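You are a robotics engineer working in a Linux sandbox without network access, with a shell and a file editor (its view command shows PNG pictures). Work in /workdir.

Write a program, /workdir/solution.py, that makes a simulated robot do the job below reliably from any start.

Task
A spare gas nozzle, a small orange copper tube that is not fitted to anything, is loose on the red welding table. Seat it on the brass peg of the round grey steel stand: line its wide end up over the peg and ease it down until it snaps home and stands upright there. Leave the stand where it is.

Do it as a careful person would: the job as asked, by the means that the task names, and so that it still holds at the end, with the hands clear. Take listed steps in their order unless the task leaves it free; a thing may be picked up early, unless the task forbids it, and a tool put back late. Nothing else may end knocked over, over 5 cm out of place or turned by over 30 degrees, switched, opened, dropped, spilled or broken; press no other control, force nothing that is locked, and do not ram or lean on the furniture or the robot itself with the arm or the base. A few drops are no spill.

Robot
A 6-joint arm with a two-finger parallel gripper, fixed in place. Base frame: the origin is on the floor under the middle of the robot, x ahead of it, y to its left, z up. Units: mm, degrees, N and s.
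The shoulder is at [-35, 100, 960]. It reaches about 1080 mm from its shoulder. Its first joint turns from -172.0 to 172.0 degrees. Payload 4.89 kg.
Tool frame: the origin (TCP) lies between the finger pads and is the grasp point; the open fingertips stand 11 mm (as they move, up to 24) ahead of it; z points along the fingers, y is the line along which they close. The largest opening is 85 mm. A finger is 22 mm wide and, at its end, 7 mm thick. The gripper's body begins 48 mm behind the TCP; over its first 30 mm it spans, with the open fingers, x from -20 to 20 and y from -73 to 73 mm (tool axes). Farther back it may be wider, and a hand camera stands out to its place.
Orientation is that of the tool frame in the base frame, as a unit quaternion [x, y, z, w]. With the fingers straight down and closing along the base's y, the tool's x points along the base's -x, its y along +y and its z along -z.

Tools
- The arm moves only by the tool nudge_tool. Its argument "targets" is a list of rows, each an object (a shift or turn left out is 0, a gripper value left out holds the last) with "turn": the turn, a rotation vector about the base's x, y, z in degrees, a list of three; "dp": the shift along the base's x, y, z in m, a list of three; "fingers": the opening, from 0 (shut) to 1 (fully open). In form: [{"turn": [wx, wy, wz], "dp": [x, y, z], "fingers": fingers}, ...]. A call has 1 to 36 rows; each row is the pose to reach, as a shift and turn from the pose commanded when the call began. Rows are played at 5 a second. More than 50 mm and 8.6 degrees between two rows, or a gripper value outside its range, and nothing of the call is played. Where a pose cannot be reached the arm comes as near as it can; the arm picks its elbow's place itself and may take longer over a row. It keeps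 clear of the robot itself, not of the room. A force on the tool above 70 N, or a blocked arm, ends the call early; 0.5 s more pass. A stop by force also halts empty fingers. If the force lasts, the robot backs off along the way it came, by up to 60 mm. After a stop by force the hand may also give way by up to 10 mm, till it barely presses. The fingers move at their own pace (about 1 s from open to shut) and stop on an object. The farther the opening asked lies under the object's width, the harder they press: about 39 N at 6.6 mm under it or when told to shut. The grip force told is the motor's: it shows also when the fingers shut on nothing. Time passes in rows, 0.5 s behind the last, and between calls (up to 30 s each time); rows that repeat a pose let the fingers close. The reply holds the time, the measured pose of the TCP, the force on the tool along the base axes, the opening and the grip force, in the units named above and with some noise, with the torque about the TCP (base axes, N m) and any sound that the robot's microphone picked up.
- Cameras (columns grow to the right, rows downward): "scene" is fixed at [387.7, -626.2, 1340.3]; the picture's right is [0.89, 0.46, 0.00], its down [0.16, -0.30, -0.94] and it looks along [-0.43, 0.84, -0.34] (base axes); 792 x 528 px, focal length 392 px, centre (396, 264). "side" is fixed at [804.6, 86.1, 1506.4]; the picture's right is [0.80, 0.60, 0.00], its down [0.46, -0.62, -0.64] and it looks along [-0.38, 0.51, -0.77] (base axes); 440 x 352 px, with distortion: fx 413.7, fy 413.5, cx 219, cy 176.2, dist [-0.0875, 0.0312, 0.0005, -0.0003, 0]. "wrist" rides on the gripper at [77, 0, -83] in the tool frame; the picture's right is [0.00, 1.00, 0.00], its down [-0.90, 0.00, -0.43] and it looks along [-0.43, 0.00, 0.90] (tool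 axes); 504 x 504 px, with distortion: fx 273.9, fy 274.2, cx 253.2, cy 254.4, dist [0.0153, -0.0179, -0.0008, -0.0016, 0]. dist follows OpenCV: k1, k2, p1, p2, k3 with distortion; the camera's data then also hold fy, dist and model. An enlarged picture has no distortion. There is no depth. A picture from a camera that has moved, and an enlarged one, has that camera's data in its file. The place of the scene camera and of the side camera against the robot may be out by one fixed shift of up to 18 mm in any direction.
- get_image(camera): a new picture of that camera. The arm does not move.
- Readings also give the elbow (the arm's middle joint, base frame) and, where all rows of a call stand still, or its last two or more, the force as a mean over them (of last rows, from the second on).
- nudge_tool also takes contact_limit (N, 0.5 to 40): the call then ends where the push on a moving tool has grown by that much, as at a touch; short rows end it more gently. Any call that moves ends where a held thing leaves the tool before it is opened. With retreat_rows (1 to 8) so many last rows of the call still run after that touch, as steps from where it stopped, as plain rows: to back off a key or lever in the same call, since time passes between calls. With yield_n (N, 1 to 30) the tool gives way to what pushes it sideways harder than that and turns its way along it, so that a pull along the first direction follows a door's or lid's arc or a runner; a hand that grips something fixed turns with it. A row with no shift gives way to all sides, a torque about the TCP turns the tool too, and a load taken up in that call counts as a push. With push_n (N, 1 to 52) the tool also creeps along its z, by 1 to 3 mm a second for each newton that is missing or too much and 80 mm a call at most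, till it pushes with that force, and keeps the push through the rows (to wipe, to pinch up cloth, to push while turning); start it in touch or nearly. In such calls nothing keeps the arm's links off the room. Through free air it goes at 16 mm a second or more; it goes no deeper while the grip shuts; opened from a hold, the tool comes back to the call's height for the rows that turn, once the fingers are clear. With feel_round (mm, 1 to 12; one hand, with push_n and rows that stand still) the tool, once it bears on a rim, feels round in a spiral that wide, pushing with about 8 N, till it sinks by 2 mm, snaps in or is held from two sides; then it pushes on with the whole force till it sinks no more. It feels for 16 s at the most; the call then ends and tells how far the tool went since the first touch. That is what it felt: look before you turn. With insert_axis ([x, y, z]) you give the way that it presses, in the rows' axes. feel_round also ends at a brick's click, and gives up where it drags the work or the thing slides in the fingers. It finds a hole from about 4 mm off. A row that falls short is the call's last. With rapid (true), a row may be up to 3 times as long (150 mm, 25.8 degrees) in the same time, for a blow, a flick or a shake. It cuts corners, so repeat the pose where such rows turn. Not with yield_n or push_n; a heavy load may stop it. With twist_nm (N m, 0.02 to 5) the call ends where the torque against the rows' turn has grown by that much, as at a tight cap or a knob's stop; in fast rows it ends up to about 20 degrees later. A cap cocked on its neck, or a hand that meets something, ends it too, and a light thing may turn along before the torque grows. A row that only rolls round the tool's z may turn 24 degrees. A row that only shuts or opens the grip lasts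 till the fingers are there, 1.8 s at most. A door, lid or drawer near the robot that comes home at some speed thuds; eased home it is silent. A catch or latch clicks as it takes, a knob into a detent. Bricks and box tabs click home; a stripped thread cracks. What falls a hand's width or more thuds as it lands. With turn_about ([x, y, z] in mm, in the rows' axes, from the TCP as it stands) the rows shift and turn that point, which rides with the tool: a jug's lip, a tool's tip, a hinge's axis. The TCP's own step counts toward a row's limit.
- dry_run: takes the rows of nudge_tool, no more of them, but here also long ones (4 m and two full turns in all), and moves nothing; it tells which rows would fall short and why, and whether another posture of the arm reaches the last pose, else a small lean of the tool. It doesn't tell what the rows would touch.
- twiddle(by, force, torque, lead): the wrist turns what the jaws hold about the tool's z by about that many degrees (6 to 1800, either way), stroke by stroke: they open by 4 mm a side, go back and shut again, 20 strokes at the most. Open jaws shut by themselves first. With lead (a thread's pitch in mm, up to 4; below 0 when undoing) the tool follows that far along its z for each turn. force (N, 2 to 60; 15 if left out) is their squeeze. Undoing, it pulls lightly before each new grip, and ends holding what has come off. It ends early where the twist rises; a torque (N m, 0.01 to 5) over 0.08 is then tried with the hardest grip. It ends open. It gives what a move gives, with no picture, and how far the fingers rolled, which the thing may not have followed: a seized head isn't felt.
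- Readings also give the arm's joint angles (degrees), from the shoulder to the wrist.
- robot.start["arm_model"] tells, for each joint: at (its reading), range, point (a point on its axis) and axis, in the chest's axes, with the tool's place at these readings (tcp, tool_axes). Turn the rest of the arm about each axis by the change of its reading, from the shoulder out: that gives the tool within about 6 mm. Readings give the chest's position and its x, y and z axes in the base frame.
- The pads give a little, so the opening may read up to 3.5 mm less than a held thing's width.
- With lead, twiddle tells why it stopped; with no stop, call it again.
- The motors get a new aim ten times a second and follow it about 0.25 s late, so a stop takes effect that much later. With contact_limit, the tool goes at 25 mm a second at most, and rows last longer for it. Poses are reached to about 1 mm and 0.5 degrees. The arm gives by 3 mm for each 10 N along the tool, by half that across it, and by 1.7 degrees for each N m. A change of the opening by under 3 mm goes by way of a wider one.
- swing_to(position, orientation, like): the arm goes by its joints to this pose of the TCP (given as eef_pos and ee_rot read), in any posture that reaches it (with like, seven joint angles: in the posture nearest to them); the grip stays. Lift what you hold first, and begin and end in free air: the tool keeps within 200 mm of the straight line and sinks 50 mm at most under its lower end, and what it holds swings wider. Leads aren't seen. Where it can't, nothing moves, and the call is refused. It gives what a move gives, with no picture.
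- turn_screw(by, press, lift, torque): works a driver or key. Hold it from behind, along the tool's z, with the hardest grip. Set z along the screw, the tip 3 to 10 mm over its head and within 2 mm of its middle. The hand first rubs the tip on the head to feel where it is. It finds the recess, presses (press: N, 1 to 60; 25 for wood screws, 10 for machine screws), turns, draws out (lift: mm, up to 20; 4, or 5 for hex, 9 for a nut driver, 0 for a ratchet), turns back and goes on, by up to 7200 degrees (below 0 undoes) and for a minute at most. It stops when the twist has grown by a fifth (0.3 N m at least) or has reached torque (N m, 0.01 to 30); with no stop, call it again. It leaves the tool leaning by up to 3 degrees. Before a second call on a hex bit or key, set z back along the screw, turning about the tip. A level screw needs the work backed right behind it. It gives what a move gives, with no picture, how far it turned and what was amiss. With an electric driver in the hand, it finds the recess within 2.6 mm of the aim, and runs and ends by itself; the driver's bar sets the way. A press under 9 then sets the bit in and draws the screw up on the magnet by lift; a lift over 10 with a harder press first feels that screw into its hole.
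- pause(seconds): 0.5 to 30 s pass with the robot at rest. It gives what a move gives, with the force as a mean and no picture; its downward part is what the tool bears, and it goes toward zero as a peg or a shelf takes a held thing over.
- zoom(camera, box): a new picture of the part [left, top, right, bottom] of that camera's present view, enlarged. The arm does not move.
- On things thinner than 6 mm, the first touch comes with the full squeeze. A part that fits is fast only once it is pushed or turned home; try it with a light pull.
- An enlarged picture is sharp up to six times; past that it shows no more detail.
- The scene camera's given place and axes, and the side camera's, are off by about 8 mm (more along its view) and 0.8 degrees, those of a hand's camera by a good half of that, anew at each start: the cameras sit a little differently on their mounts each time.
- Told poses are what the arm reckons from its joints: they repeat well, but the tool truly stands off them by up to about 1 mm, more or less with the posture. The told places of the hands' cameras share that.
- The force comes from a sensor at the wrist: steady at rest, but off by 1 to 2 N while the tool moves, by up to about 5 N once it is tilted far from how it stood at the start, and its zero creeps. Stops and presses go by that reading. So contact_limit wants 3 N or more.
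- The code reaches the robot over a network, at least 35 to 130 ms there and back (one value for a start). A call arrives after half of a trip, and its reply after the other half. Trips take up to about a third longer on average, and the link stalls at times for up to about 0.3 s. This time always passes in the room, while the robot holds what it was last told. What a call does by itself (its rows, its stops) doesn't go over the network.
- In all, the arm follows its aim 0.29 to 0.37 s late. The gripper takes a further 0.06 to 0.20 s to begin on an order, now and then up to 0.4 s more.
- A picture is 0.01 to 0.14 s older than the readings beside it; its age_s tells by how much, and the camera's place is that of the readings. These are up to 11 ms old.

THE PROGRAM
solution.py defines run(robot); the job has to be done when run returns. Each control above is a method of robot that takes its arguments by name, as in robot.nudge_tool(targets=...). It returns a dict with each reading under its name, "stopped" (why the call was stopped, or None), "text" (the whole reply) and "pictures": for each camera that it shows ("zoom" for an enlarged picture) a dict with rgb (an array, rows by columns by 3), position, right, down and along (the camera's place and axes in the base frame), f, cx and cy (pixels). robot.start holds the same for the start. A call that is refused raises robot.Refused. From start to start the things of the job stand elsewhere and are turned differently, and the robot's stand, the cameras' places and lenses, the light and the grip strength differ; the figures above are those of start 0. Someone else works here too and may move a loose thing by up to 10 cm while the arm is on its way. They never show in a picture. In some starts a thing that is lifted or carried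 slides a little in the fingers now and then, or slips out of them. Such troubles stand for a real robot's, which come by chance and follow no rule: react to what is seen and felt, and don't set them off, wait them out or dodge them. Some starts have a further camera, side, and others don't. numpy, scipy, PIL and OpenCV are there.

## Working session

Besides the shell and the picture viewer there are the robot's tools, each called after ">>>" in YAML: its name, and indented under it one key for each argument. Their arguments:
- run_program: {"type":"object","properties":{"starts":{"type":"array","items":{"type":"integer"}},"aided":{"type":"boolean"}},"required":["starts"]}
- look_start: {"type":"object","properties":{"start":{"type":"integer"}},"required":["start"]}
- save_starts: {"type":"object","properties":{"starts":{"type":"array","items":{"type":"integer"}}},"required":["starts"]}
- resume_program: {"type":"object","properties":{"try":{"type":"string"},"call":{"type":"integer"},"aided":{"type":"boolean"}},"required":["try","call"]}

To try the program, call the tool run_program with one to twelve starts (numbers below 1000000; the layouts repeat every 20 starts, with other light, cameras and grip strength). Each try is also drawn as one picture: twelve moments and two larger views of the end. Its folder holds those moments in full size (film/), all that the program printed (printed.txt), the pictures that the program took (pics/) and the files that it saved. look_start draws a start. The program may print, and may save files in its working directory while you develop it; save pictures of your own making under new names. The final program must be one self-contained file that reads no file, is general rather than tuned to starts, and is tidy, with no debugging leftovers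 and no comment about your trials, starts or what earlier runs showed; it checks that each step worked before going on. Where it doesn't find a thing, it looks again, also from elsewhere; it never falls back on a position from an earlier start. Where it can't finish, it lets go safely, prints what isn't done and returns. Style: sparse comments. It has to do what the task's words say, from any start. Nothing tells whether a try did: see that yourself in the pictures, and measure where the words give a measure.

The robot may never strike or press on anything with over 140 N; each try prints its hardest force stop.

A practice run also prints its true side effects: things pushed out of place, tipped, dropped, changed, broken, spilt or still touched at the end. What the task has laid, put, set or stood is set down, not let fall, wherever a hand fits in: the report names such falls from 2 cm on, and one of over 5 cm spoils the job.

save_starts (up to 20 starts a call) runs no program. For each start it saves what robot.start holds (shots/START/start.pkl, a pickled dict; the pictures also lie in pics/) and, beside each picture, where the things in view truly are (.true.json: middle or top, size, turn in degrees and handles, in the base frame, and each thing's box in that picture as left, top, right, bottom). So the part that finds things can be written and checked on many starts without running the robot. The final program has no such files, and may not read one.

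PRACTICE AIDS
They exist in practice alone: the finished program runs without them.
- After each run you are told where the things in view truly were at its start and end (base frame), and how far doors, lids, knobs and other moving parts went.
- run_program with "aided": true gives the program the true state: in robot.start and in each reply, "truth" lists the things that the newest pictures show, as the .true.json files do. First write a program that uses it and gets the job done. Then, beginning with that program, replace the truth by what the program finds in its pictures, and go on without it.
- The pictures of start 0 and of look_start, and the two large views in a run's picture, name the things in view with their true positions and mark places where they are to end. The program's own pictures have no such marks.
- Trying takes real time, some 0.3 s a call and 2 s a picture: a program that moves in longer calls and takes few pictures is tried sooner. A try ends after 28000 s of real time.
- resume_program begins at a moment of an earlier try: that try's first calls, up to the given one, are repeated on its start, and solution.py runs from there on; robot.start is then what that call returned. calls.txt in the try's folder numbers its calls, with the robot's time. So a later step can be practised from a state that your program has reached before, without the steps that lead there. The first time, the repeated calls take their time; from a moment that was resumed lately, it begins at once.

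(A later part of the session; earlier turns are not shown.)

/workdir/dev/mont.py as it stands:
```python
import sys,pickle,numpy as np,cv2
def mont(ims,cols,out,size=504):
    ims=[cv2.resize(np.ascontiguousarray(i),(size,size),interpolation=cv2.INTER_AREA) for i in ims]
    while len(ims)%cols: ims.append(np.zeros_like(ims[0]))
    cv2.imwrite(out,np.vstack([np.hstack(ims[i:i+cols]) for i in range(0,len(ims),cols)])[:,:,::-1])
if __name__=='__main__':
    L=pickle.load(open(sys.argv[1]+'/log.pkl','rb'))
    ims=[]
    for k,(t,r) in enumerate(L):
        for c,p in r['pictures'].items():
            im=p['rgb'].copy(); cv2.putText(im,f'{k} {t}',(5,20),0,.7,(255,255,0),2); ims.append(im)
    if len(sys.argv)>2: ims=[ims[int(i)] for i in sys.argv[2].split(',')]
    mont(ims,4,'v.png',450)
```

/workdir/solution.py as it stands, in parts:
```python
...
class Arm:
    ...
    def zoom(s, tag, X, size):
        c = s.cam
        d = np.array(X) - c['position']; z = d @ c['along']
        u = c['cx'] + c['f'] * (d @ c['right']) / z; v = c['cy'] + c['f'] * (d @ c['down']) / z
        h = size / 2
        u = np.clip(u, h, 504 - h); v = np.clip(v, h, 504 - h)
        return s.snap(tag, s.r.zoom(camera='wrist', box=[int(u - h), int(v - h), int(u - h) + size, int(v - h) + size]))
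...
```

View /workdir/v.png

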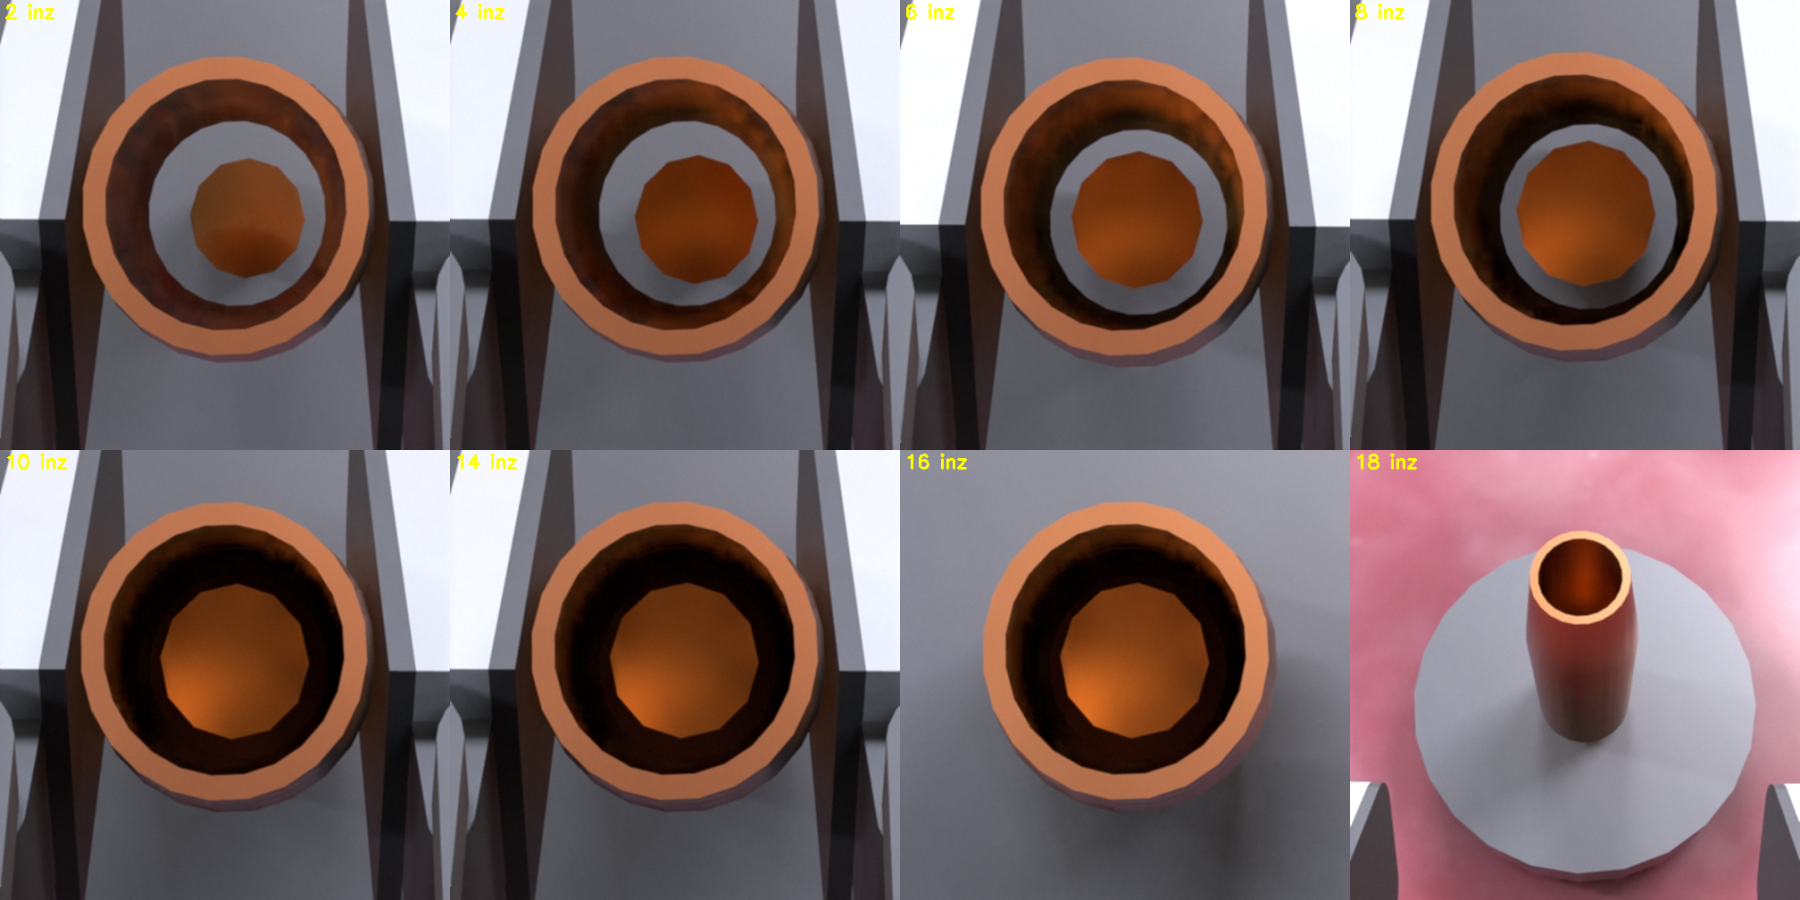

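```bash
cd /workdir; cat > dev/vis0.py <<'EOF'
import numpy as np, cv2, pickle
from scipy.optimize import least_squares
UP = np.array([0., 0., 1.])
def unit(v): return v / np.linalg.norm(v)
class View:
    def __init__(self, pic, shift=0.0):
        self.rgb = np.asarray(pic['rgb'], np.float32)
        self.eye = np.asarray(pic['position'], float) + shift
        self.axes = np.array([pic['right'], pic['down'], pic['along']], float)
        self.f = np.array([pic['f'], pic.get('fy', pic['f'])])
        self.c = np.array([pic['cx'], pic['cy']])
        self.dist = pic.get('dist', np.zeros(5))
    def project(self, points):
        q = (points - self.eye) @ self.axes.T
        x, y = np.moveaxis(q[..., :2] / np.maximum(q[..., 2:], 1e-3), -1, 0)
        k1, k2, p1, p2, k3 = self.dist
        r2 = np.minimum(x * x + y * y, 3.0)
        gain = 1 + r2 * (k1 + r2 * (k2 + r2 * k3))
        xy = np.stack([x * gain + 2 * p1 * x * y + p2 * (r2 + 2 * x * x), y * gain + p1 * (r2 + 2 * y * y) + 2 * p2 * x * y], -1)
        return xy * self.f + self.c
    def pixel(self, point):
        return np.linalg.norm(point - self.eye) / self.f[0]
    def sample(self, points, blur=0.0):
        image = cv2.GaussianBlur(self.rgb, (0, 0), blur) if blur else self.rgb
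        uv = np.clip(self.project(points), -9, 9999).astype(np.float32)
        seen = ((uv >= 1) & (uv <= np.array(image.shape[1::-1]) - 2)).all(-1)
        return cv2.remap(image, uv[..., 0], uv[..., 1], cv2.INTER_LINEAR, borderMode=cv2.BORDER_REPLICATE), seen
def radial(view, c, r0, w):
    a=np.linspace(0,2*np.pi,96,endpoint=False); d=np.stack([np.cos(a),np.sin(a),0*a],-1)
    c=np.array(c,float)
    for it in range(4):
        t=np.linspace(-w,w,121)
        col,_=view.sample(c+d[:,None]*(r0+t)[None,:,None],1.0)
        g=np.linalg.norm(np.gradient(np.log(col+20),axis=1),axis=-1)
        rr=r0+t[g.argmax(1)]; P=c[:2]+d[:,:2]*rr[:,None]
        s=least_squares(lambda x:np.linalg.norm(P-x[:2],axis=1)-x[2],[c[0],c[1],r0],loss='cauchy',f_scale=w/8)
        c[:2]=s.x[:2]; r0=s.x[2]; w=max(w*.6,.6)
    return c,r0,np.median(np.abs(s.fun))
if __name__=='__main__':
    np.set_printoptions(precision=2,suppress=True,linewidth=150)
    L=pickle.load(open('runs/003_start13/log.pkl','rb'))
    def V(k): return View(list(L[k][1]['pictures'].values())[0])
    def back(v,px,z):
        d=np.r_[(np.array(px)*504/450-v.c)/v.f,1]@v.axes; return v.eye+d*(z-v.eye[2])/d[2]
    for name,k,px,z,r,w in [('disc',2,(232,230),773,40,3),('disc',5,(230,240),773,40,5),('peg',3,(240,214),804,6,1.5),('peg',5,(230,157),804,6,1),
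        ('out',9,(234,212),820,9,.6),('in',9,(234,212),820,7.5,.6),('out',11,(232,201),820,9,.6),('in',11,(232,201),820,7.5,.6),('out',7,(231,127),820,9,.6),('bot',11,(243,208),750,9,1),('bot',15,(237,213),823,9,1),('bot',17,(237,213),810,9,1),('out',17,(227,206),880,9,.6),('peg',17,(246,217),804,6,1)]:
        v=V(k); print(name,k,v.eye,radial(v,back(v,px,z),r,w))
    for i in range(20):
        d=pickle.load(open(f'shots/{i}/start.pkl','rb'))
        az,r=np.meshgrid(np.arange(-150,150,2.),np.arange(450,1050,20.))
        P=np.stack([60+r*np.cos(np.radians(az)),r*np.sin(np.radians(az)),750+0*r],-1)
        col,seen=View(d['pictures']['scene']).sample(P,1)
        red=seen&(col[...,0]>1.35*col[...,1])&(col[...,0]>1.2*col[...,2])
        import json
        S=json.load(open(f'shots/{i}/pics/000_scene.true.json'))['things'][0]['centre']
        print(i,red.sum(),np.percentile(az[red],[2,50,98]),'stand',round(np.degrees(np.arctan2(S[1],S[0]-60))),round(np.hypot(S[1],S[0]-60)))
EOF
python3 dev/vis0.py
```

```text
disc 2 [845.3 637.9 993. ] (array([847.43, 640.54, 773.  ]), np.float64(40.71973020686506), np.float64(0.07467214044656245))
disc 5 [778.  543.3 978.9] (array([846.97, 640.44, 773.  ]), np.float64(40.80673587557924), np.float64(0.09597347931556754))
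peg 3 [845.3 637.8 993. ] (array([847.19, 640.41, 804.  ]), np.float64(6.072130727556023), np.float64(0.04437954286932477))
peg 5 [778.  543.3 978.9] (array([846.91, 640.65, 804.  ]), np.float64(6.206033088572474), np.float64(0.07415390867410299))
out 9 [813.  528.8 993.2] (array([814.82, 530.25, 820.  ]), np.float64(8.921466438926723), np.float64(0.12528215960596611))
in 9 [813.  528.8 993.2] (array([814.62, 530.35, 820.  ]), np.float64(7.495162711800613), np.float64(0.13634143535152798))
out 11 [814.4 529.4 909.5] (array([814.64, 531.2 , 820.  ]), np.float64(8.37781033134311), np.float64(0.02160533454275626))
in 11 [814.4 529.4 909.5] (array([814.63, 531.2 , 820.  ]), np.float64(6.990900167288289), np.float64(0.018141159340076207))
out 7 [744.4 434.1 996.2] (array([815.17, 531.19, 820.  ]), np.float64(8.339497770594349), np.float64(0.05093995748315372))
bot 11 [814.4 529.4 909.5] (array([815.08, 531.13, 750.  ]), np.float64(9.091447178822879), np.float64(0.023509303445529817))
bot 15 [813.4 529.8 982.9] (array([814.04, 531.76, 823.  ]), np.float64(9.222301124147405), np.float64(0.027696676721015834))
bot 17 [846.1 639.6 969.9] (array([846.47, 641.55, 810.  ]), np.float64(9.28492762759878), np.float64(0.025638265911974045))
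out 17 [846.1 639.6 969.9] (array([846.1 , 641.54, 880.  ]), np.float64(8.422872620091194), np.float64(0.029796671376217))
peg 17 [846.1 639.6 969.9] (array([847.03, 640.54, 804.  ]), np.float64(5.951799308291571), np.float64(0.04567820554957924))
0 482 [ 7.24 56.   96.  ] stand 40 770
1 519 [-5.28 60.   94.  ] stand 45 803
2 472 [ 6.84 62.   92.  ] stand 41 761
3 747 [ 0.   30.   72.16] stand 39 848
4 319 [28.   62.   91.28] stand 55 715
5 263 [26. 42. 74.] stand 51 859
6 509 [ 2.32 64.   88.  ] stand 42 995
7 376 [30. 58. 83.] stand 65 900
8 526 [14. 52. 96.] stand 37 794
9 475 [ 6. 68. 98.] stand 46 943
10 556 [ 0. 24. 54.] stand 31 851
11 621 [-9.2 50.  94. ] stand 45 824
12 473 [ 8. 64. 88.] stand 51 883
13 224 [26. 45. 62.] stand 39 1013
14 568 [  2.  66. 100.] stand 41 763
15 543 [-14.  60.  96.] stand 46 752
16 263 [28. 40. 58.] stand 48 868
17 481 [12. 64. 88.] stand 43 910
18 527 [10. 54. 82.] stand 49 727
19 241 [26. 44. 66.] stand 48 681
```

```bash
cd /workdir; cat > dev/collect.py <<'EOF'
import numpy as np, cv2, pickle
from scipy.spatial.transform import Rotation as Rot
DOWN = Rot.from_quat([0, 1, 0, 0])
AXIS = np.array([60., 0., 0.])
def facing(az, lean, roll=0): return Rot.from_euler('ZYX', [az - 180, lean, roll], degrees=True) * DOWN
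def polar(p):
    d = np.asarray(p) - AXIS
    return np.array([np.hypot(d[0], d[1]), np.degrees(np.arctan2(d[1], d[0])), d[2]])
def cart(r, az, z): return AXIS + [r * np.cos(np.radians(az)), r * np.sin(np.radians(az)), z]
class Arm:
    def __init__(s, robot):
        s.r = robot; s.last = robot.start
    @property
    def pos(s): return np.array(s.last['eef_pos'], float)
    @property
    def rot(s): return Rot.from_quat(s.last['ee_rot'])
    def move(s, p, ang):
        a0 = (s.rot * DOWN.inv()).as_euler('ZYX', degrees=True); c0 = polar(s.pos); c1 = polar(p)
        a0[0] = (a0[0] + 180 - c0[1] + 15) % 360 + c0[1] - 15
        a1 = np.array([*ang, 0.])
        n = int(max(1, np.ceil(np.linalg.norm(p - s.pos) / 38), np.ceil(np.linalg.norm(a1 - a0) / 7.5)))
        T = list(np.arange(1, n + 1) / n) + [1]
        rows = [dict(dp=list((cart(*(c0 + t * (c1 - c0))) - s.pos) / 1000), turn=list((facing(*(a0 + t * (a1 - a0))) * s.rot.inv()).as_rotvec(degrees=True))) for t in T]
        s.last = s.r.nudge_tool(targets=rows)
        if np.linalg.norm(s.pos - p) > 3: print('SHORT', p, s.last['text'])
def run(robot):
    a = Arm(robot); log = []
    S = np.array([t for t in robot.start['truth'] if t['name'] == 'nozzle stand'][0]['centre'])
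    for az in (20, 50):
        a.move(cart(550, az, 1000), (az + 12, 43))
        log.append(('survey', robot.get_image(camera='wrist')))
    az = polar(S)[1]
    for off, lean in ((8, 43), (38, 43), (15, 62)):
        R = facing(az + off, lean)
        a.move(S + [0, 0, 0] + 100 * R.apply([0.68, 0, -0.73]), (az + off, lean))
        rep = robot.zoom(camera='wrist', box=[173, 260, 333, 420]); rep['state'] = a.last
        log.append(('stand', rep))
    pickle.dump(log, open('log.pkl', 'wb'))
EOF
cp dev/collect.py solution.py
```

```text
(no output)
```

>>> run_program:
  starts: [0,1,2,3,4,5,6,7,8,9]
  aided: true

```text
start 0: the program ran to its end; ended at 15 s after 10 calls; force stops 0; side effects: none; picture: runs/005_start0/film.png
truly, at the start (base frame, mm): nozzle stand middle [648.0, 497.0, 777.0], turned -4.0 degrees
truly, at the end (base frame, mm): nozzle stand middle [648.0, 497.0, 777.0], turned -4.0 degrees; new gas nozzle middle [742.0, 531.0, 785.0], turned -45.0 degrees

start 1: the program ran to its end; ended at 14 s after 10 calls; force stops 0; side effects: none; picture: runs/005_start1/film.png
truly, at the start (base frame, mm): nozzle stand middle [631.0, 564.0, 777.0], turned -88.0 degrees
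truly, at the end (base frame, mm): nozzle stand middle [631.0, 564.0, 777.0], turned -88.0 degrees; new gas nozzle middle [778.0, 566.0, 785.0], turned -45.0 degrees

start 2: the program ran to its end; ended at 14 s after 10 calls; force stops 0; side effects: none; picture: runs/005_start2/film.png
truly, at the start (base frame, mm): nozzle stand middle [634.0, 499.0, 777.0], turned -179.0 degrees
truly, at the end (base frame, mm): nozzle stand middle [634.0, 499.0, 777.0], turned -179.0 degrees; new gas nozzle middle [813.0, 530.0, 785.0], turned -45.0 degrees

start 3: the program ran to its end; ended at 14 s after 10 calls; force stops 0; side effects: none; picture: runs/005_start3/film.png
truly, at the start (base frame, mm): nozzle stand middle [716.0, 538.0, 777.0], turned -61.0 degrees; thin test plate middle [530.0, 675.0, 769.0], turned -50.0 degrees; thick test plate middle [531.0, 668.0, 762.0], turned -42.0 degrees; welded test plate middle [547.0, 681.0, 774.0], turned -7.0 degrees; steel base plate middle [430.0, 725.0, 754.0], turned -45.0 degrees
truly, at the end (base frame, mm): nozzle stand middle [716.0, 538.0, 777.0], turned -61.0 degrees; welded test plate middle [547.0, 681.0, 774.0], turned -7.0 degrees; thick test plate middle [531.0, 668.0, 762.0], turned -42.0 degrees; thin test plate middle [530.0, 675.0, 769.0], turned -50.0 degrees; new gas nozzle middle [742.0, 177.0, 785.0], turned -45.0 degrees; steel base plate middle [430.0, 725.0, 754.0], turned -45.0 degrees; tacked steel tee middle [410.0, 795.0, 786.0], turned -45.0 degrees

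start 4: the program ran to its end; ended at 14 s after 10 calls; force stops 0; side effects: none; picture: runs/005_start4/film.png
truly, at the start (base frame, mm): nozzle stand middle [467.0, 588.0, 777.0], turned 146.0 degrees
truly, at the end (base frame, mm): nozzle stand middle [467.0, 588.0, 777.0], turned 146.0 degrees; new gas nozzle middle [742.0, 530.0, 785.0], turned -45.0 degrees

start 5: the program ran to its end; ended at 15 s after 10 calls; force stops 0; side effects: none; picture: runs/005_start5/film.png
truly, at the start (base frame, mm): nozzle stand middle [595.0, 672.0, 777.0], turned 5.0 degrees
truly, at the end (base frame, mm): nozzle stand middle [595.0, 672.0, 777.0], turned 5.0 degrees; new gas nozzle middle [742.0, 530.0, 785.0], turned -45.0 degrees; thick test plate middle [531.0, 1022.0, 762.0], turned -42.0 degrees; thin test plate middle [530.0, 1028.0, 769.0], turned -50.0 degrees; welded test plate middle [547.0, 1035.0, 774.0], turned -7.0 degrees

start 6: the program ran to its end; ended at 15 s after 10 calls; force stops 0; side effects: none; picture: runs/005_start6/film.png
truly, at the start (base frame, mm): nozzle stand middle [794.0, 672.0, 777.0], turned 153.0 degrees; new gas nozzle middle [742.0, 460.0, 785.0], turned -45.0 degrees
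truly, at the end (base frame, mm): nozzle stand middle [794.0, 672.0, 777.0], turned 153.0 degrees; new gas nozzle middle [742.0, 460.0, 785.0], turned -45.0 degrees; welded test plate middle [547.0, 964.0, 774.0], turned -7.0 degrees; thick test plate middle [531.0, 951.0, 762.0], turned -42.0 degrees; thin test plate middle [530.0, 957.0, 769.0], turned -50.0 degrees

start 7: the program ran to its end; ended at 15 s after 10 calls; force stops 0; side effects: none; picture: runs/005_start7/film.png
truly, at the start (base frame, mm): nozzle stand middle [436.0, 818.0, 777.0], turned -63.0 degrees
truly, at the end (base frame, mm): nozzle stand middle [436.0, 818.0, 777.0], turned -63.0 degrees; thick test plate middle [496.0, 1057.0, 762.0], turned -42.0 degrees; thin test plate middle [495.0, 1063.0, 769.0], turned -50.0 degrees; welded test plate middle [511.0, 1070.0, 774.0], turned -7.0 degrees; steel base plate middle [395.0, 1114.0, 754.0], turned -45.0 degrees; new gas nozzle middle [707.0, 566.0, 785.0], turned -45.0 degrees; tacked steel tee middle [375.0, 1184.0, 786.0], turned -45.0 degrees

start 8: the program ran to its end; ended at 14 s after 10 calls; force stops 0; side effects: none; picture: runs/005_start8/film.png
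truly, at the start (base frame, mm): nozzle stand middle [697.0, 474.0, 777.0], turned -122.0 degrees
truly, at the end (base frame, mm): nozzle stand middle [697.0, 474.0, 777.0], turned -122.0 degrees; new gas nozzle middle [742.0, 530.0, 785.0], turned -45.0 degrees

start 9: the program ran to its end; ended at 16 s after 10 calls; force stops 0; side effects: none; picture: runs/005_start9/film.png
truly, at the start (base frame, mm): nozzle stand middle [711.0, 682.0, 777.0], turned 139.0 degrees
truly, at the end (base frame, mm): nozzle stand middle [711.0, 682.0, 777.0], turned 139.0 degrees; new gas nozzle middle [742.0, 530.0, 785.0], turned -45.0 degrees; thick test plate middle [531.0, 1022.0, 762.0], turned -42.0 degrees; welded test plate middle [547.0, 1035.0, 774.0], turned -7.0 degrees; thin test plate middle [530.0, 1028.0, 769.0], turned -50.0 degrees
```

>>> run_program:
  starts: [10,11,12,13,14,15,16,17,18,19]
  aided: true

```text
start 10: the program ran to its end; ended at 15 s after 10 calls; force stops 0; side effects: none; picture: runs/006_start10/film.png
truly, at the start (base frame, mm): nozzle stand middle [793.0, 433.0, 777.0], turned -10.0 degrees; new gas nozzle middle [742.0, 177.0, 785.0], turned -45.0 degrees
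truly, at the end (base frame, mm): nozzle stand middle [793.0, 433.0, 777.0], turned -10.0 degrees; new gas nozzle middle [742.0, 177.0, 785.0], turned -45.0 degrees; welded test plate middle [546.0, 681.0, 774.0], turned -7.0 degrees; thick test plate middle [531.0, 668.0, 762.0], turned -42.0 degrees; thin test plate middle [530.0, 675.0, 769.0], turned -50.0 degrees

start 11: the program ran to its end; ended at 14 s after 10 calls; force stops 0; side effects: none; picture: runs/006_start11/film.png
truly, at the start (base frame, mm): nozzle stand middle [641.0, 584.0, 777.0], turned -144.0 degrees
truly, at the end (base frame, mm): nozzle stand middle [641.0, 584.0, 777.0], turned -144.0 degrees; new gas nozzle middle [778.0, 495.0, 785.0], turned -45.0 degrees; thick test plate middle [566.0, 987.0, 762.0], turned -42.0 degrees

start 12: the program ran to its end; ended at 14 s after 10 calls; force stops 0; side effects: none; picture: runs/006_start12/film.png
truly, at the start (base frame, mm): nozzle stand middle [610.0, 691.0, 777.0], turned 146.0 degrees
truly, at the end (base frame, mm): nozzle stand middle [610.0, 691.0, 777.0], turned 146.0 degrees; new gas nozzle middle [742.0, 530.0, 785.0], turned -45.0 degrees; thick test plate middle [531.0, 1022.0, 762.0], turned -42.0 degrees; thin test plate middle [530.0, 1028.0, 769.0], turned -50.0 degrees; welded test plate middle [547.0, 1035.0, 774.0], turned -7.0 degrees

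start 13: the program ran to its end; ended at 16 s after 10 calls; force stops 0; side effects: none; picture: runs/006_start13/film.png
truly, at the start (base frame, mm): nozzle stand middle [845.0, 640.0, 777.0], turned 142.0 degrees; new gas nozzle middle [813.0, 530.0, 785.0], turned -45.0 degrees
truly, at the end (base frame, mm): nozzle stand middle [845.0, 640.0, 777.0], turned 142.0 degrees; new gas nozzle middle [813.0, 530.0, 785.0], turned -45.0 degrees

start 14: the program ran to its end; ended at 14 s after 10 calls; force stops 0; side effects: none; picture: runs/006_start14/film.png
truly, at the start (base frame, mm): nozzle stand middle [633.0, 504.0, 777.0], turned 10.0 degrees
truly, at the end (base frame, mm): nozzle stand middle [633.0, 504.0, 777.0], turned 10.0 degrees; new gas nozzle middle [742.0, 460.0, 785.0], turned -45.0 degrees

start 15: the program ran to its end; ended at 14 s after 10 calls; force stops 0; side effects: none; picture: runs/006_start15/film.png
truly, at the start (base frame, mm): nozzle stand middle [581.0, 542.0, 777.0], turned 156.0 degrees
truly, at the end (base frame, mm): nozzle stand middle [581.0, 542.0, 777.0], turned 156.0 degrees; new gas nozzle middle [813.0, 530.0, 785.0], turned -45.0 degrees

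start 16: the program ran to its end; ended at 15 s after 10 calls; force stops 0; side effects: none; picture: runs/006_start16/film.png
truly, at the start (base frame, mm): nozzle stand middle [645.0, 641.0, 777.0], turned 52.0 degrees
truly, at the end (base frame, mm): nozzle stand middle [645.0, 641.0, 777.0], turned 52.0 degrees; new gas nozzle middle [601.0, 460.0, 785.0], turned -45.0 degrees; welded test plate middle [405.0, 964.0, 774.0], turned -7.0 degrees; thick test plate middle [389.0, 951.0, 762.0], turned -42.0 degrees; thin test plate middle [389.0, 958.0, 769.0], turned -50.0 degrees

start 17: the program ran to its end; ended at 14 s after 10 calls; force stops 0; side effects: none; picture: runs/006_start17/film.png
truly, at the start (base frame, mm): nozzle stand middle [723.0, 624.0, 777.0], turned 127.0 degrees; new gas nozzle middle [672.0, 530.0, 785.0], turned -45.0 degrees
truly, at the end (base frame, mm): nozzle stand middle [723.0, 624.0, 777.0], turned 127.0 degrees; new gas nozzle middle [672.0, 530.0, 785.0], turned -45.0 degrees

start 18: the program ran to its end; ended at 14 s after 10 calls; force stops 0; side effects: none; picture: runs/006_start18/film.png
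truly, at the start (base frame, mm): nozzle stand middle [538.0, 548.0, 777.0], turned -111.0 degrees
truly, at the end (base frame, mm): nozzle stand middle [538.0, 548.0, 777.0], turned -111.0 degrees; new gas nozzle middle [742.0, 530.0, 785.0], turned -45.0 degrees

start 19: the program ran to its end; ended at 13 s after 10 calls; force stops 0; side effects: none; picture: runs/006_start19/film.png
truly, at the start (base frame, mm): nozzle stand middle [512.0, 509.0, 777.0], turned 50.0 degrees
truly, at the end (base frame, mm): nozzle stand middle [512.0, 509.0, 777.0], turned 50.0 degrees; new gas nozzle middle [707.0, 495.0, 785.0], turned -45.0 degrees
```

```bash
cd /workdir; python3 - <<'EOF'
import pickle,sys,cv2
sys.path.insert(0,'dev')
from mont import mont
ims=[]
for i in range(20):
    L=pickle.load(open(f'runs/00{5 if i<10 else 6}_start{i}/log.pkl','rb'))
    im=L[1][1]['pictures']['wrist']['rgb'].copy(); cv2.putText(im,str(i),(5,25),0,.9,(255,255,0),2); ims.append(im)
mont(ims,5,'v.png',380)
ims=[]
for i in range(20):
    L=pickle.load(open(f'runs/00{5 if i<10 else 6}_start{i}/log.pkl','rb'))
    for k in (2,4):
        im=L[k][1]['pictures']['zoom']['rgb'].copy(); cv2.putText(im,str(i),(5,45),0,1.6,(255,255,0),3); ims.append(im)
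mont(ims,8,'v2.png',200)
EOF
```

```text
(no output)
```

View /workdir/v.png

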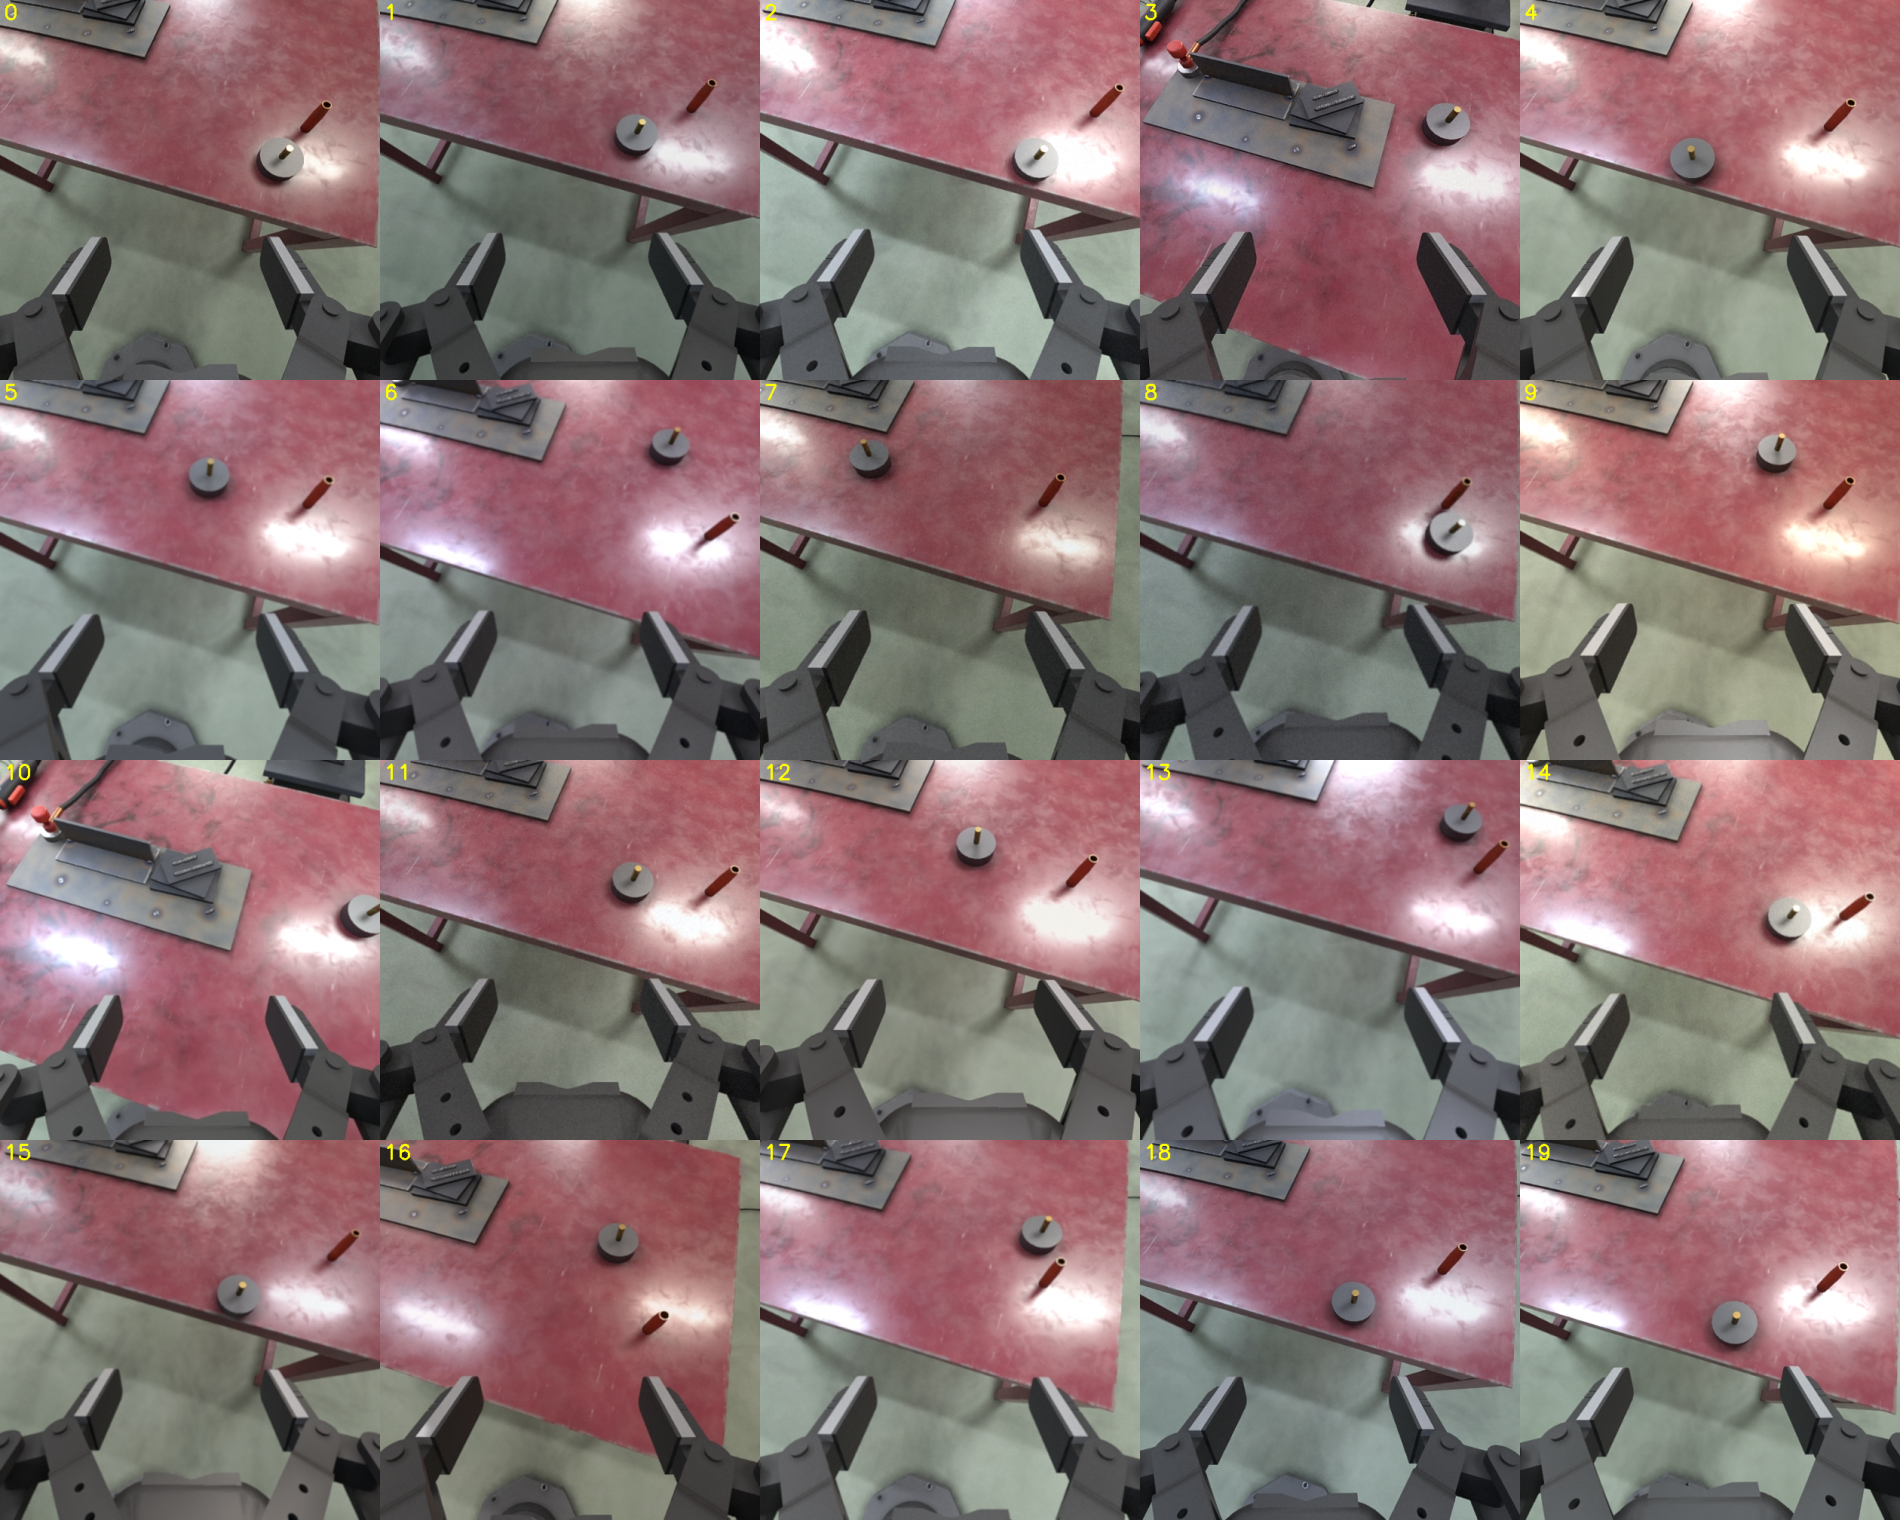

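View /workdir/v2.png

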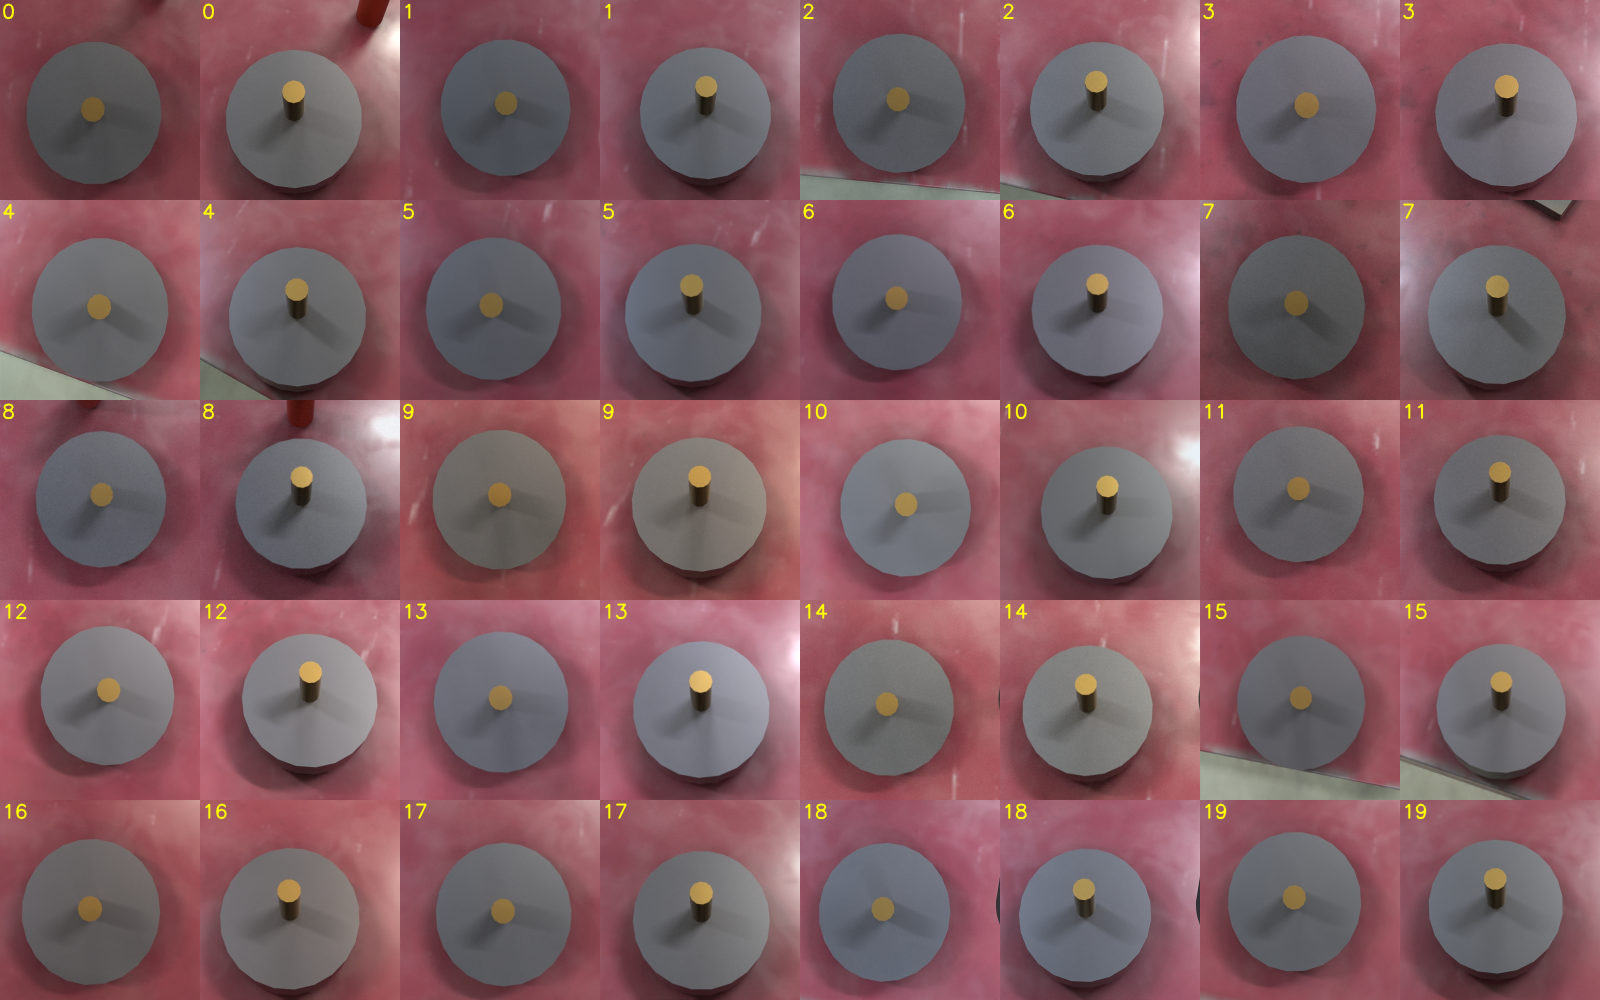

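```bash
cd /workdir; cat > dev/vis1.py <<'EOF'
import sys; sys.path.insert(0,'/workdir/dev')
from vis0 import *
def across(normal):
    a = unit(np.cross(normal, [0.36, 0.8, 0.48] if abs(normal[2]) < 0.5 else [0, 1, 0]))
    return np.array([a, np.cross(normal, a)])
def compass(n):
    a = np.linspace(0, 2 * np.pi, n, endpoint=False)
    return np.stack([np.cos(a), np.sin(a)], -1)
def lattice(centre, basis, half, step):
    t = np.arange(-half, half + 1) * step
    return centre + t[None, :, None] * basis[0] + t[:, None, None] * basis[1]
def edge_votes(rgb, seen, radii, rays=48):
    """For each radius in cells and each cell: how much of a circle about that cell is an edge."""
    tone = np.log(rgb + 25)
    gx, gy = (cv2.Sobel(tone, cv2.CV_32F, *o, scale=0.125) for o in ((1, 0), (0, 1)))
    xx, xy, yy = ((a * b).sum(-1) * seen for a, b in ((gx, gx), (gx, gy), (gy, gy)))
    h, w = seen.shape
    pad = int(max(radii)) + 2
    votes = np.zeros((len(radii), h, w), np.float32)
    for c, s in compass(rays):
        along = np.maximum(c * c * xx + 2 * c * s * xy + s * s * yy, 0)
        strength = np.maximum(np.sqrt(along) - 2 * np.sqrt(np.maximum(xx + yy - along, 0)), 0)
        strength = np.pad(strength / (strength + 0.04), pad)
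        for vote, r in zip(votes, radii):
            i, j = pad + round(r * s), pad + round(r * c)
            vote += strength[i:i + h, j:j + w]
    return votes / rays
def find_circle(view, guess, radii, reach, depth=0.0, normal=UP, visible=None):
    basis = across(normal)
    pixel = view.pixel(guess)
    step = max(pixel, max(radii) / 45, reach / 60)
    spread = depth / np.linalg.norm(guess - view.eye)
    scales = 1 + np.linspace(-spread, spread, 2 * int(np.ceil(spread * max(radii) / step * 1.5)) + 1)
    half = int((reach + max(radii) * scales[-1]) / step) + 4
    grid = lattice(guess, basis, half, step)
    rgb, seen = view.sample(grid, max(1.0, 0.9 * step / pixel))
    if visible: seen &= visible(grid)
    votes = edge_votes(rgb, seen, np.outer(scales, radii).ravel() / step)
    votes = votes.reshape(len(scales), len(radii), *seen.shape).mean(1) * (np.linalg.norm(grid - guess, axis=-1) <= reach)
    k, i, j = np.unravel_index(votes.argmax(), votes.shape)
    fit = np.array([(j - half) * step, (i - half) * step, scales[k]])
    rays = np.tile(compass(96), (len(radii), 1)); size = np.repeat(radii, 96)
    for width in (3 * step, 2 * step):
        t = np.linspace(-width, width, 41)
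        flat = fit[:2] + rays[:, None] * (size[:, None] * fit[2] + t)[..., None]
        points = guess + flat @ basis
        rgb, seen = view.sample(points, 1.0)
        if visible: seen &= visible(points)
        slope = np.linalg.norm(np.gradient(rgb / (rgb.mean(1, keepdims=True) + 25), axis=1), axis=-1) * pixel / (t[1] - t[0])
        peak = slope.argmax(1)
        good = seen.all(1) & (peak > 1) & (peak < len(t) - 2) & (slope.max(1) > 0.02)
        if good.sum() < 12: return None
        edge = flat[np.arange(len(peak)), peak][good]
        def miss(x): return np.linalg.norm(edge - x[:2], axis=1) - size[good] * x[2]
        tol = 0.5 * pixel + 0.006 * max(radii)
        fit = least_squares(lambda x: np.r_[miss(x), 0 if depth else 1e3 * (x[2] - 1)], fit, loss='cauchy', f_scale=tol).x
    share = np.sum(np.abs(miss(fit)) < 2 * tol) / len(size)
    return view.eye + (guess + fit[:2] @ basis - view.eye) / fit[2], share
if __name__=='__main__':
    import json,time
    from scipy.spatial.transform import Rotation as Rot
    np.set_printoptions(precision=2,suppress=True,linewidth=170)
    for i in range(20):
        L=pickle.load(open(f'runs/00{5 if i<10 else 6}_start{i}/log.pkl','rb'))
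        S=np.array(json.load(open(f'shots/{i}/pics/000_scene.true.json'))['things'][0]['centre']); S[2]=773
        out=[];A=[];b=[];pg=[]
        for k in (2,3,4):
            v=View(L[k][1]['pictures']['zoom']); R=Rot.from_quat(L[k][1]['state']['ee_rot']).as_matrix()
            c,q=find_circle(v,S,[39.8],12,20)
            p,qp=find_circle(v,c+[0,0,31],[6.0],3,10)
            out.append((c-S,round(q,2))); pg.append((p-c,round(qp,2)))
            A.append(np.hstack([np.eye(3),-R])); b.append(c-S)
        x=np.linalg.lstsq(np.vstack(A+[np.hstack([np.zeros((3,3)),np.eye(3)*.03])]),np.r_[np.concatenate(b),0,0,0],rcond=None)[0]
        print(i,*[o[0] for o in out],[float(o[1]) for o in out],'=>',x[:3],x[3:],'res',np.abs(np.vstack(A)@x-np.concatenate(b)).max().round(2),'peg',pg[0][0],pg[2][0],pg[0][1])
EOF
time python3 dev/vis1.py
```

```text
0 [-6.53 -1.84  1.86] [-5.51 -4.33  2.07] [-6.57 -2.35  0.21] [1.0, 1.0, 1.0] => [-1.09 -0.73  1.08] [2.71 3.5  3.62] res 0.17 peg [ 0.12  0.02 27.75] [ 0.62  0.81 28.54] 1.0
1 [ 2.01 -2.33 -4.47] [ 3.66 -1.15 -4.57] [ 3.63 -0.9  -5.41] [1.0, 1.0, 1.0] => [ 0.77  1.61 -0.07] [ 4.87 -3.43 -1.72] res 0.27 peg [ 0.22  0.24 27.53] [ 0.67  1.01 28.52] 1.0
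2 [-1.34  2.06  0.23] [-1.85  1.51  0.23] [-1.58  1.8   0.35] [1.0, 1.0, 1.0] => [-0.56  0.8  -0.27] [-0.67  1.41  0.06] res 0.01 peg [-0.33  0.13 27.48] [ 0.33  0.98 28.07] 1.0
3 [ 2.07 -2.69 10.95] [ 3.95 -1.77 10.85] [ 0.5  -5.23  9.7 ] [1.0, 1.0, 1.0] => [1.07 1.29 0.1 ] [-5.72 -3.42  9.46] res 0.1 peg [-0.26  0.08 27.93] [ 0.41  0.9  28.07] 1.0
4 [-3.03 -3.33  4.79] [-1.51 -3.75  4.88] [-3.3  -4.92  3.54] [0.92, 0.93, 1.0] => [-1.5  -0.56 -0.36] [-1.22  0.19  5.97] res 0.06 peg [-0.17 -0.11 27.74] [ 0.11  0.72 28.49] 1.0
5 [-6.11  1.89  4.17] [-5.99 -1.11  3.9 ] [-6.57 -0.14  3.37] [1.0, 1.0, 1.0] => [-0.47  0.45 -0.29] [-1.79  5.49  4.29] res 0.13 peg [-0.47  0.03 27.66] [-0.1   0.76 28.55] 1.0
6 [-1.76  0.28 -3.52] [-2.44 -0.46 -3.53] [-1.33  1.12 -3.42] [1.0, 1.0, 1.0] => [-0.54 -1.14 -0.11] [ 2.13  1.9  -2.78] res 0.13 peg [ 0.03 -0.06 27.93] [ 0.49  0.47 29.02] 1.0
7 [-1.63 -0.31  6.57] [-0.48 -1.6   6.31] [-1.81 -2.5   5.33] [1.0, 1.0, 1.0] => [1.18 1.22 0.42] [-2.4   2.28  5.99] res 0.13 peg [ 0.34  0.1  27.73] [ 0.54  1.13 28.24] 1.0
8 [ 4.51  1.95 -2.89] [ 3.03  3.04 -2.94] [ 4.62  2.77 -1.27] [1.0, 1.0, 1.0] => [ 1.52 -0.6  -0.1 ] [-0.99 -0.37 -4.67] res 0.18 peg [ 0.04 -0.29 27.93] [ 0.31  0.19 29.29] 1.0
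9 [0.95 2.43 2.95] [-0.95  2.93  2.86] [-0.03  1.63  3.79] [1.0, 1.0, 1.0] => [-0.9  -0.71 -0.09] [-4.66  0.36 -0.31] res 0.09 peg [ 0.06 -0.16 27.84] [ 0.51  0.57 28.63] 1.0
10 [ 1.09 -3.87 -3.62] [ 2.75 -3.39 -3.78] [ 2.44 -2.8  -4.33] [1.0, 1.0, 1.0] => [ 1.16 -0.38  0.03] [ 4.19 -2.63 -1.25] res 0.12 peg [-0.1   0.03 28.22] [ 0.5   0.57 28.79] 1.0
11 [ 2.19  5.2  -1.07] [-1.46  6.18 -0.51] [1.47 5.61 1.66] [1.0, 1.0, 1.0] => [-1.51 -1.22  0.58] [-4.45  0.83 -6.02] res 0.28 peg [ 0.23 -0.02 27.75] [ 0.71  0.8  28.3 ] 1.0
12 [6.55 2.56 3.5 ] [4.66 5.9  3.88] [5.87 1.86 5.8 ] [1.0, 1.0, 1.0] => [-0.85 -0.07 -0.08] [-7.08 -5.28 -1.3 ] res 0.35 peg [-0.02 -0.21 27.54] [ 0.34  0.55 28.57] 1.0
13 [2.58 0.61 4.31] [1.75 0.23 4.45] [ 1.35 -0.82  4.74] [1.0, 1.0, 1.0] => [ 2.72 -1.24 -0.46] [-4.27  1.34  2.74] res 0.14 peg [-0.22  0.02 27.91] [ 0.16  0.51 29.22] 1.0
14 [-5.34  4.22 -5.09] [-6.4   1.16 -5.09] [-4.55  5.2  -5.25] [1.0, 1.0, 1.0] => [-0.02  0.87  0.73] [ 4.69  6.23 -3.68] res 0.12 peg [-0.1   0.04 27.81] [ 0.42  0.85 28.38] 1.0
15 [ 0.74  1.39 -7.17] [ 0.52  1.54 -6.94] [ 1.73  3.54 -6.57] [0.95, 0.96, 1.0] => [0.48 1.07 0.14] [ 4.6   0.01 -5.57] res 0.13 peg [ 0.27  0.3  27.39] [ 0.72  1.   28.61] 1.0
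16 [-6.88  0.63  7.45] [-5.67 -3.06  7.56] [-7.48 -1.95  5.83] [1.0, 1.0, 1.0] => [0.58 0.85 1.38] [-0.98  5.96  7.49] res 0.09 peg [ 0.21 -0.17 28.07] [ 0.57  0.5  28.98] 1.0
17 [-0.69 -5.13  3.28] [ 1.92 -5.15  3.53] [-0.61 -5.74  1.38] [1.0, 1.0, 1.0] => [0.88 0.16 0.31] [ 1.67 -1.92  5.7 ] res 0.18 peg [-0.18  0.4  28.01] [ 0.24  0.92 29.06] 1.0
18 [-9.54  1.46 -4.05] [-9.38 -3.21 -3.57] [-9.03  1.62 -4.68] [1.0, 1.0, 1.0] => [-0.68 -0.5  -0.04] [ 4.9   8.5  -0.58] res 0.19 peg [ 0.07 -0.05 27.62] [ 0.5   0.86 28.43] 1.0
19 [-0.59  3.    1.28] [-1.97  1.69  1.41] [-0.97  2.22  1.91] [1.0, 1.0, 1.0] => [ 1.11 -0.38  0.23] [-2.14  3.17 -0.45] res 0.13 peg [ 0.16 -0.12 27.68] [ 0.48  0.84 28.41] 1.0
real	0m4.005s
user	0m3.937s
sys	0m0.162s
```

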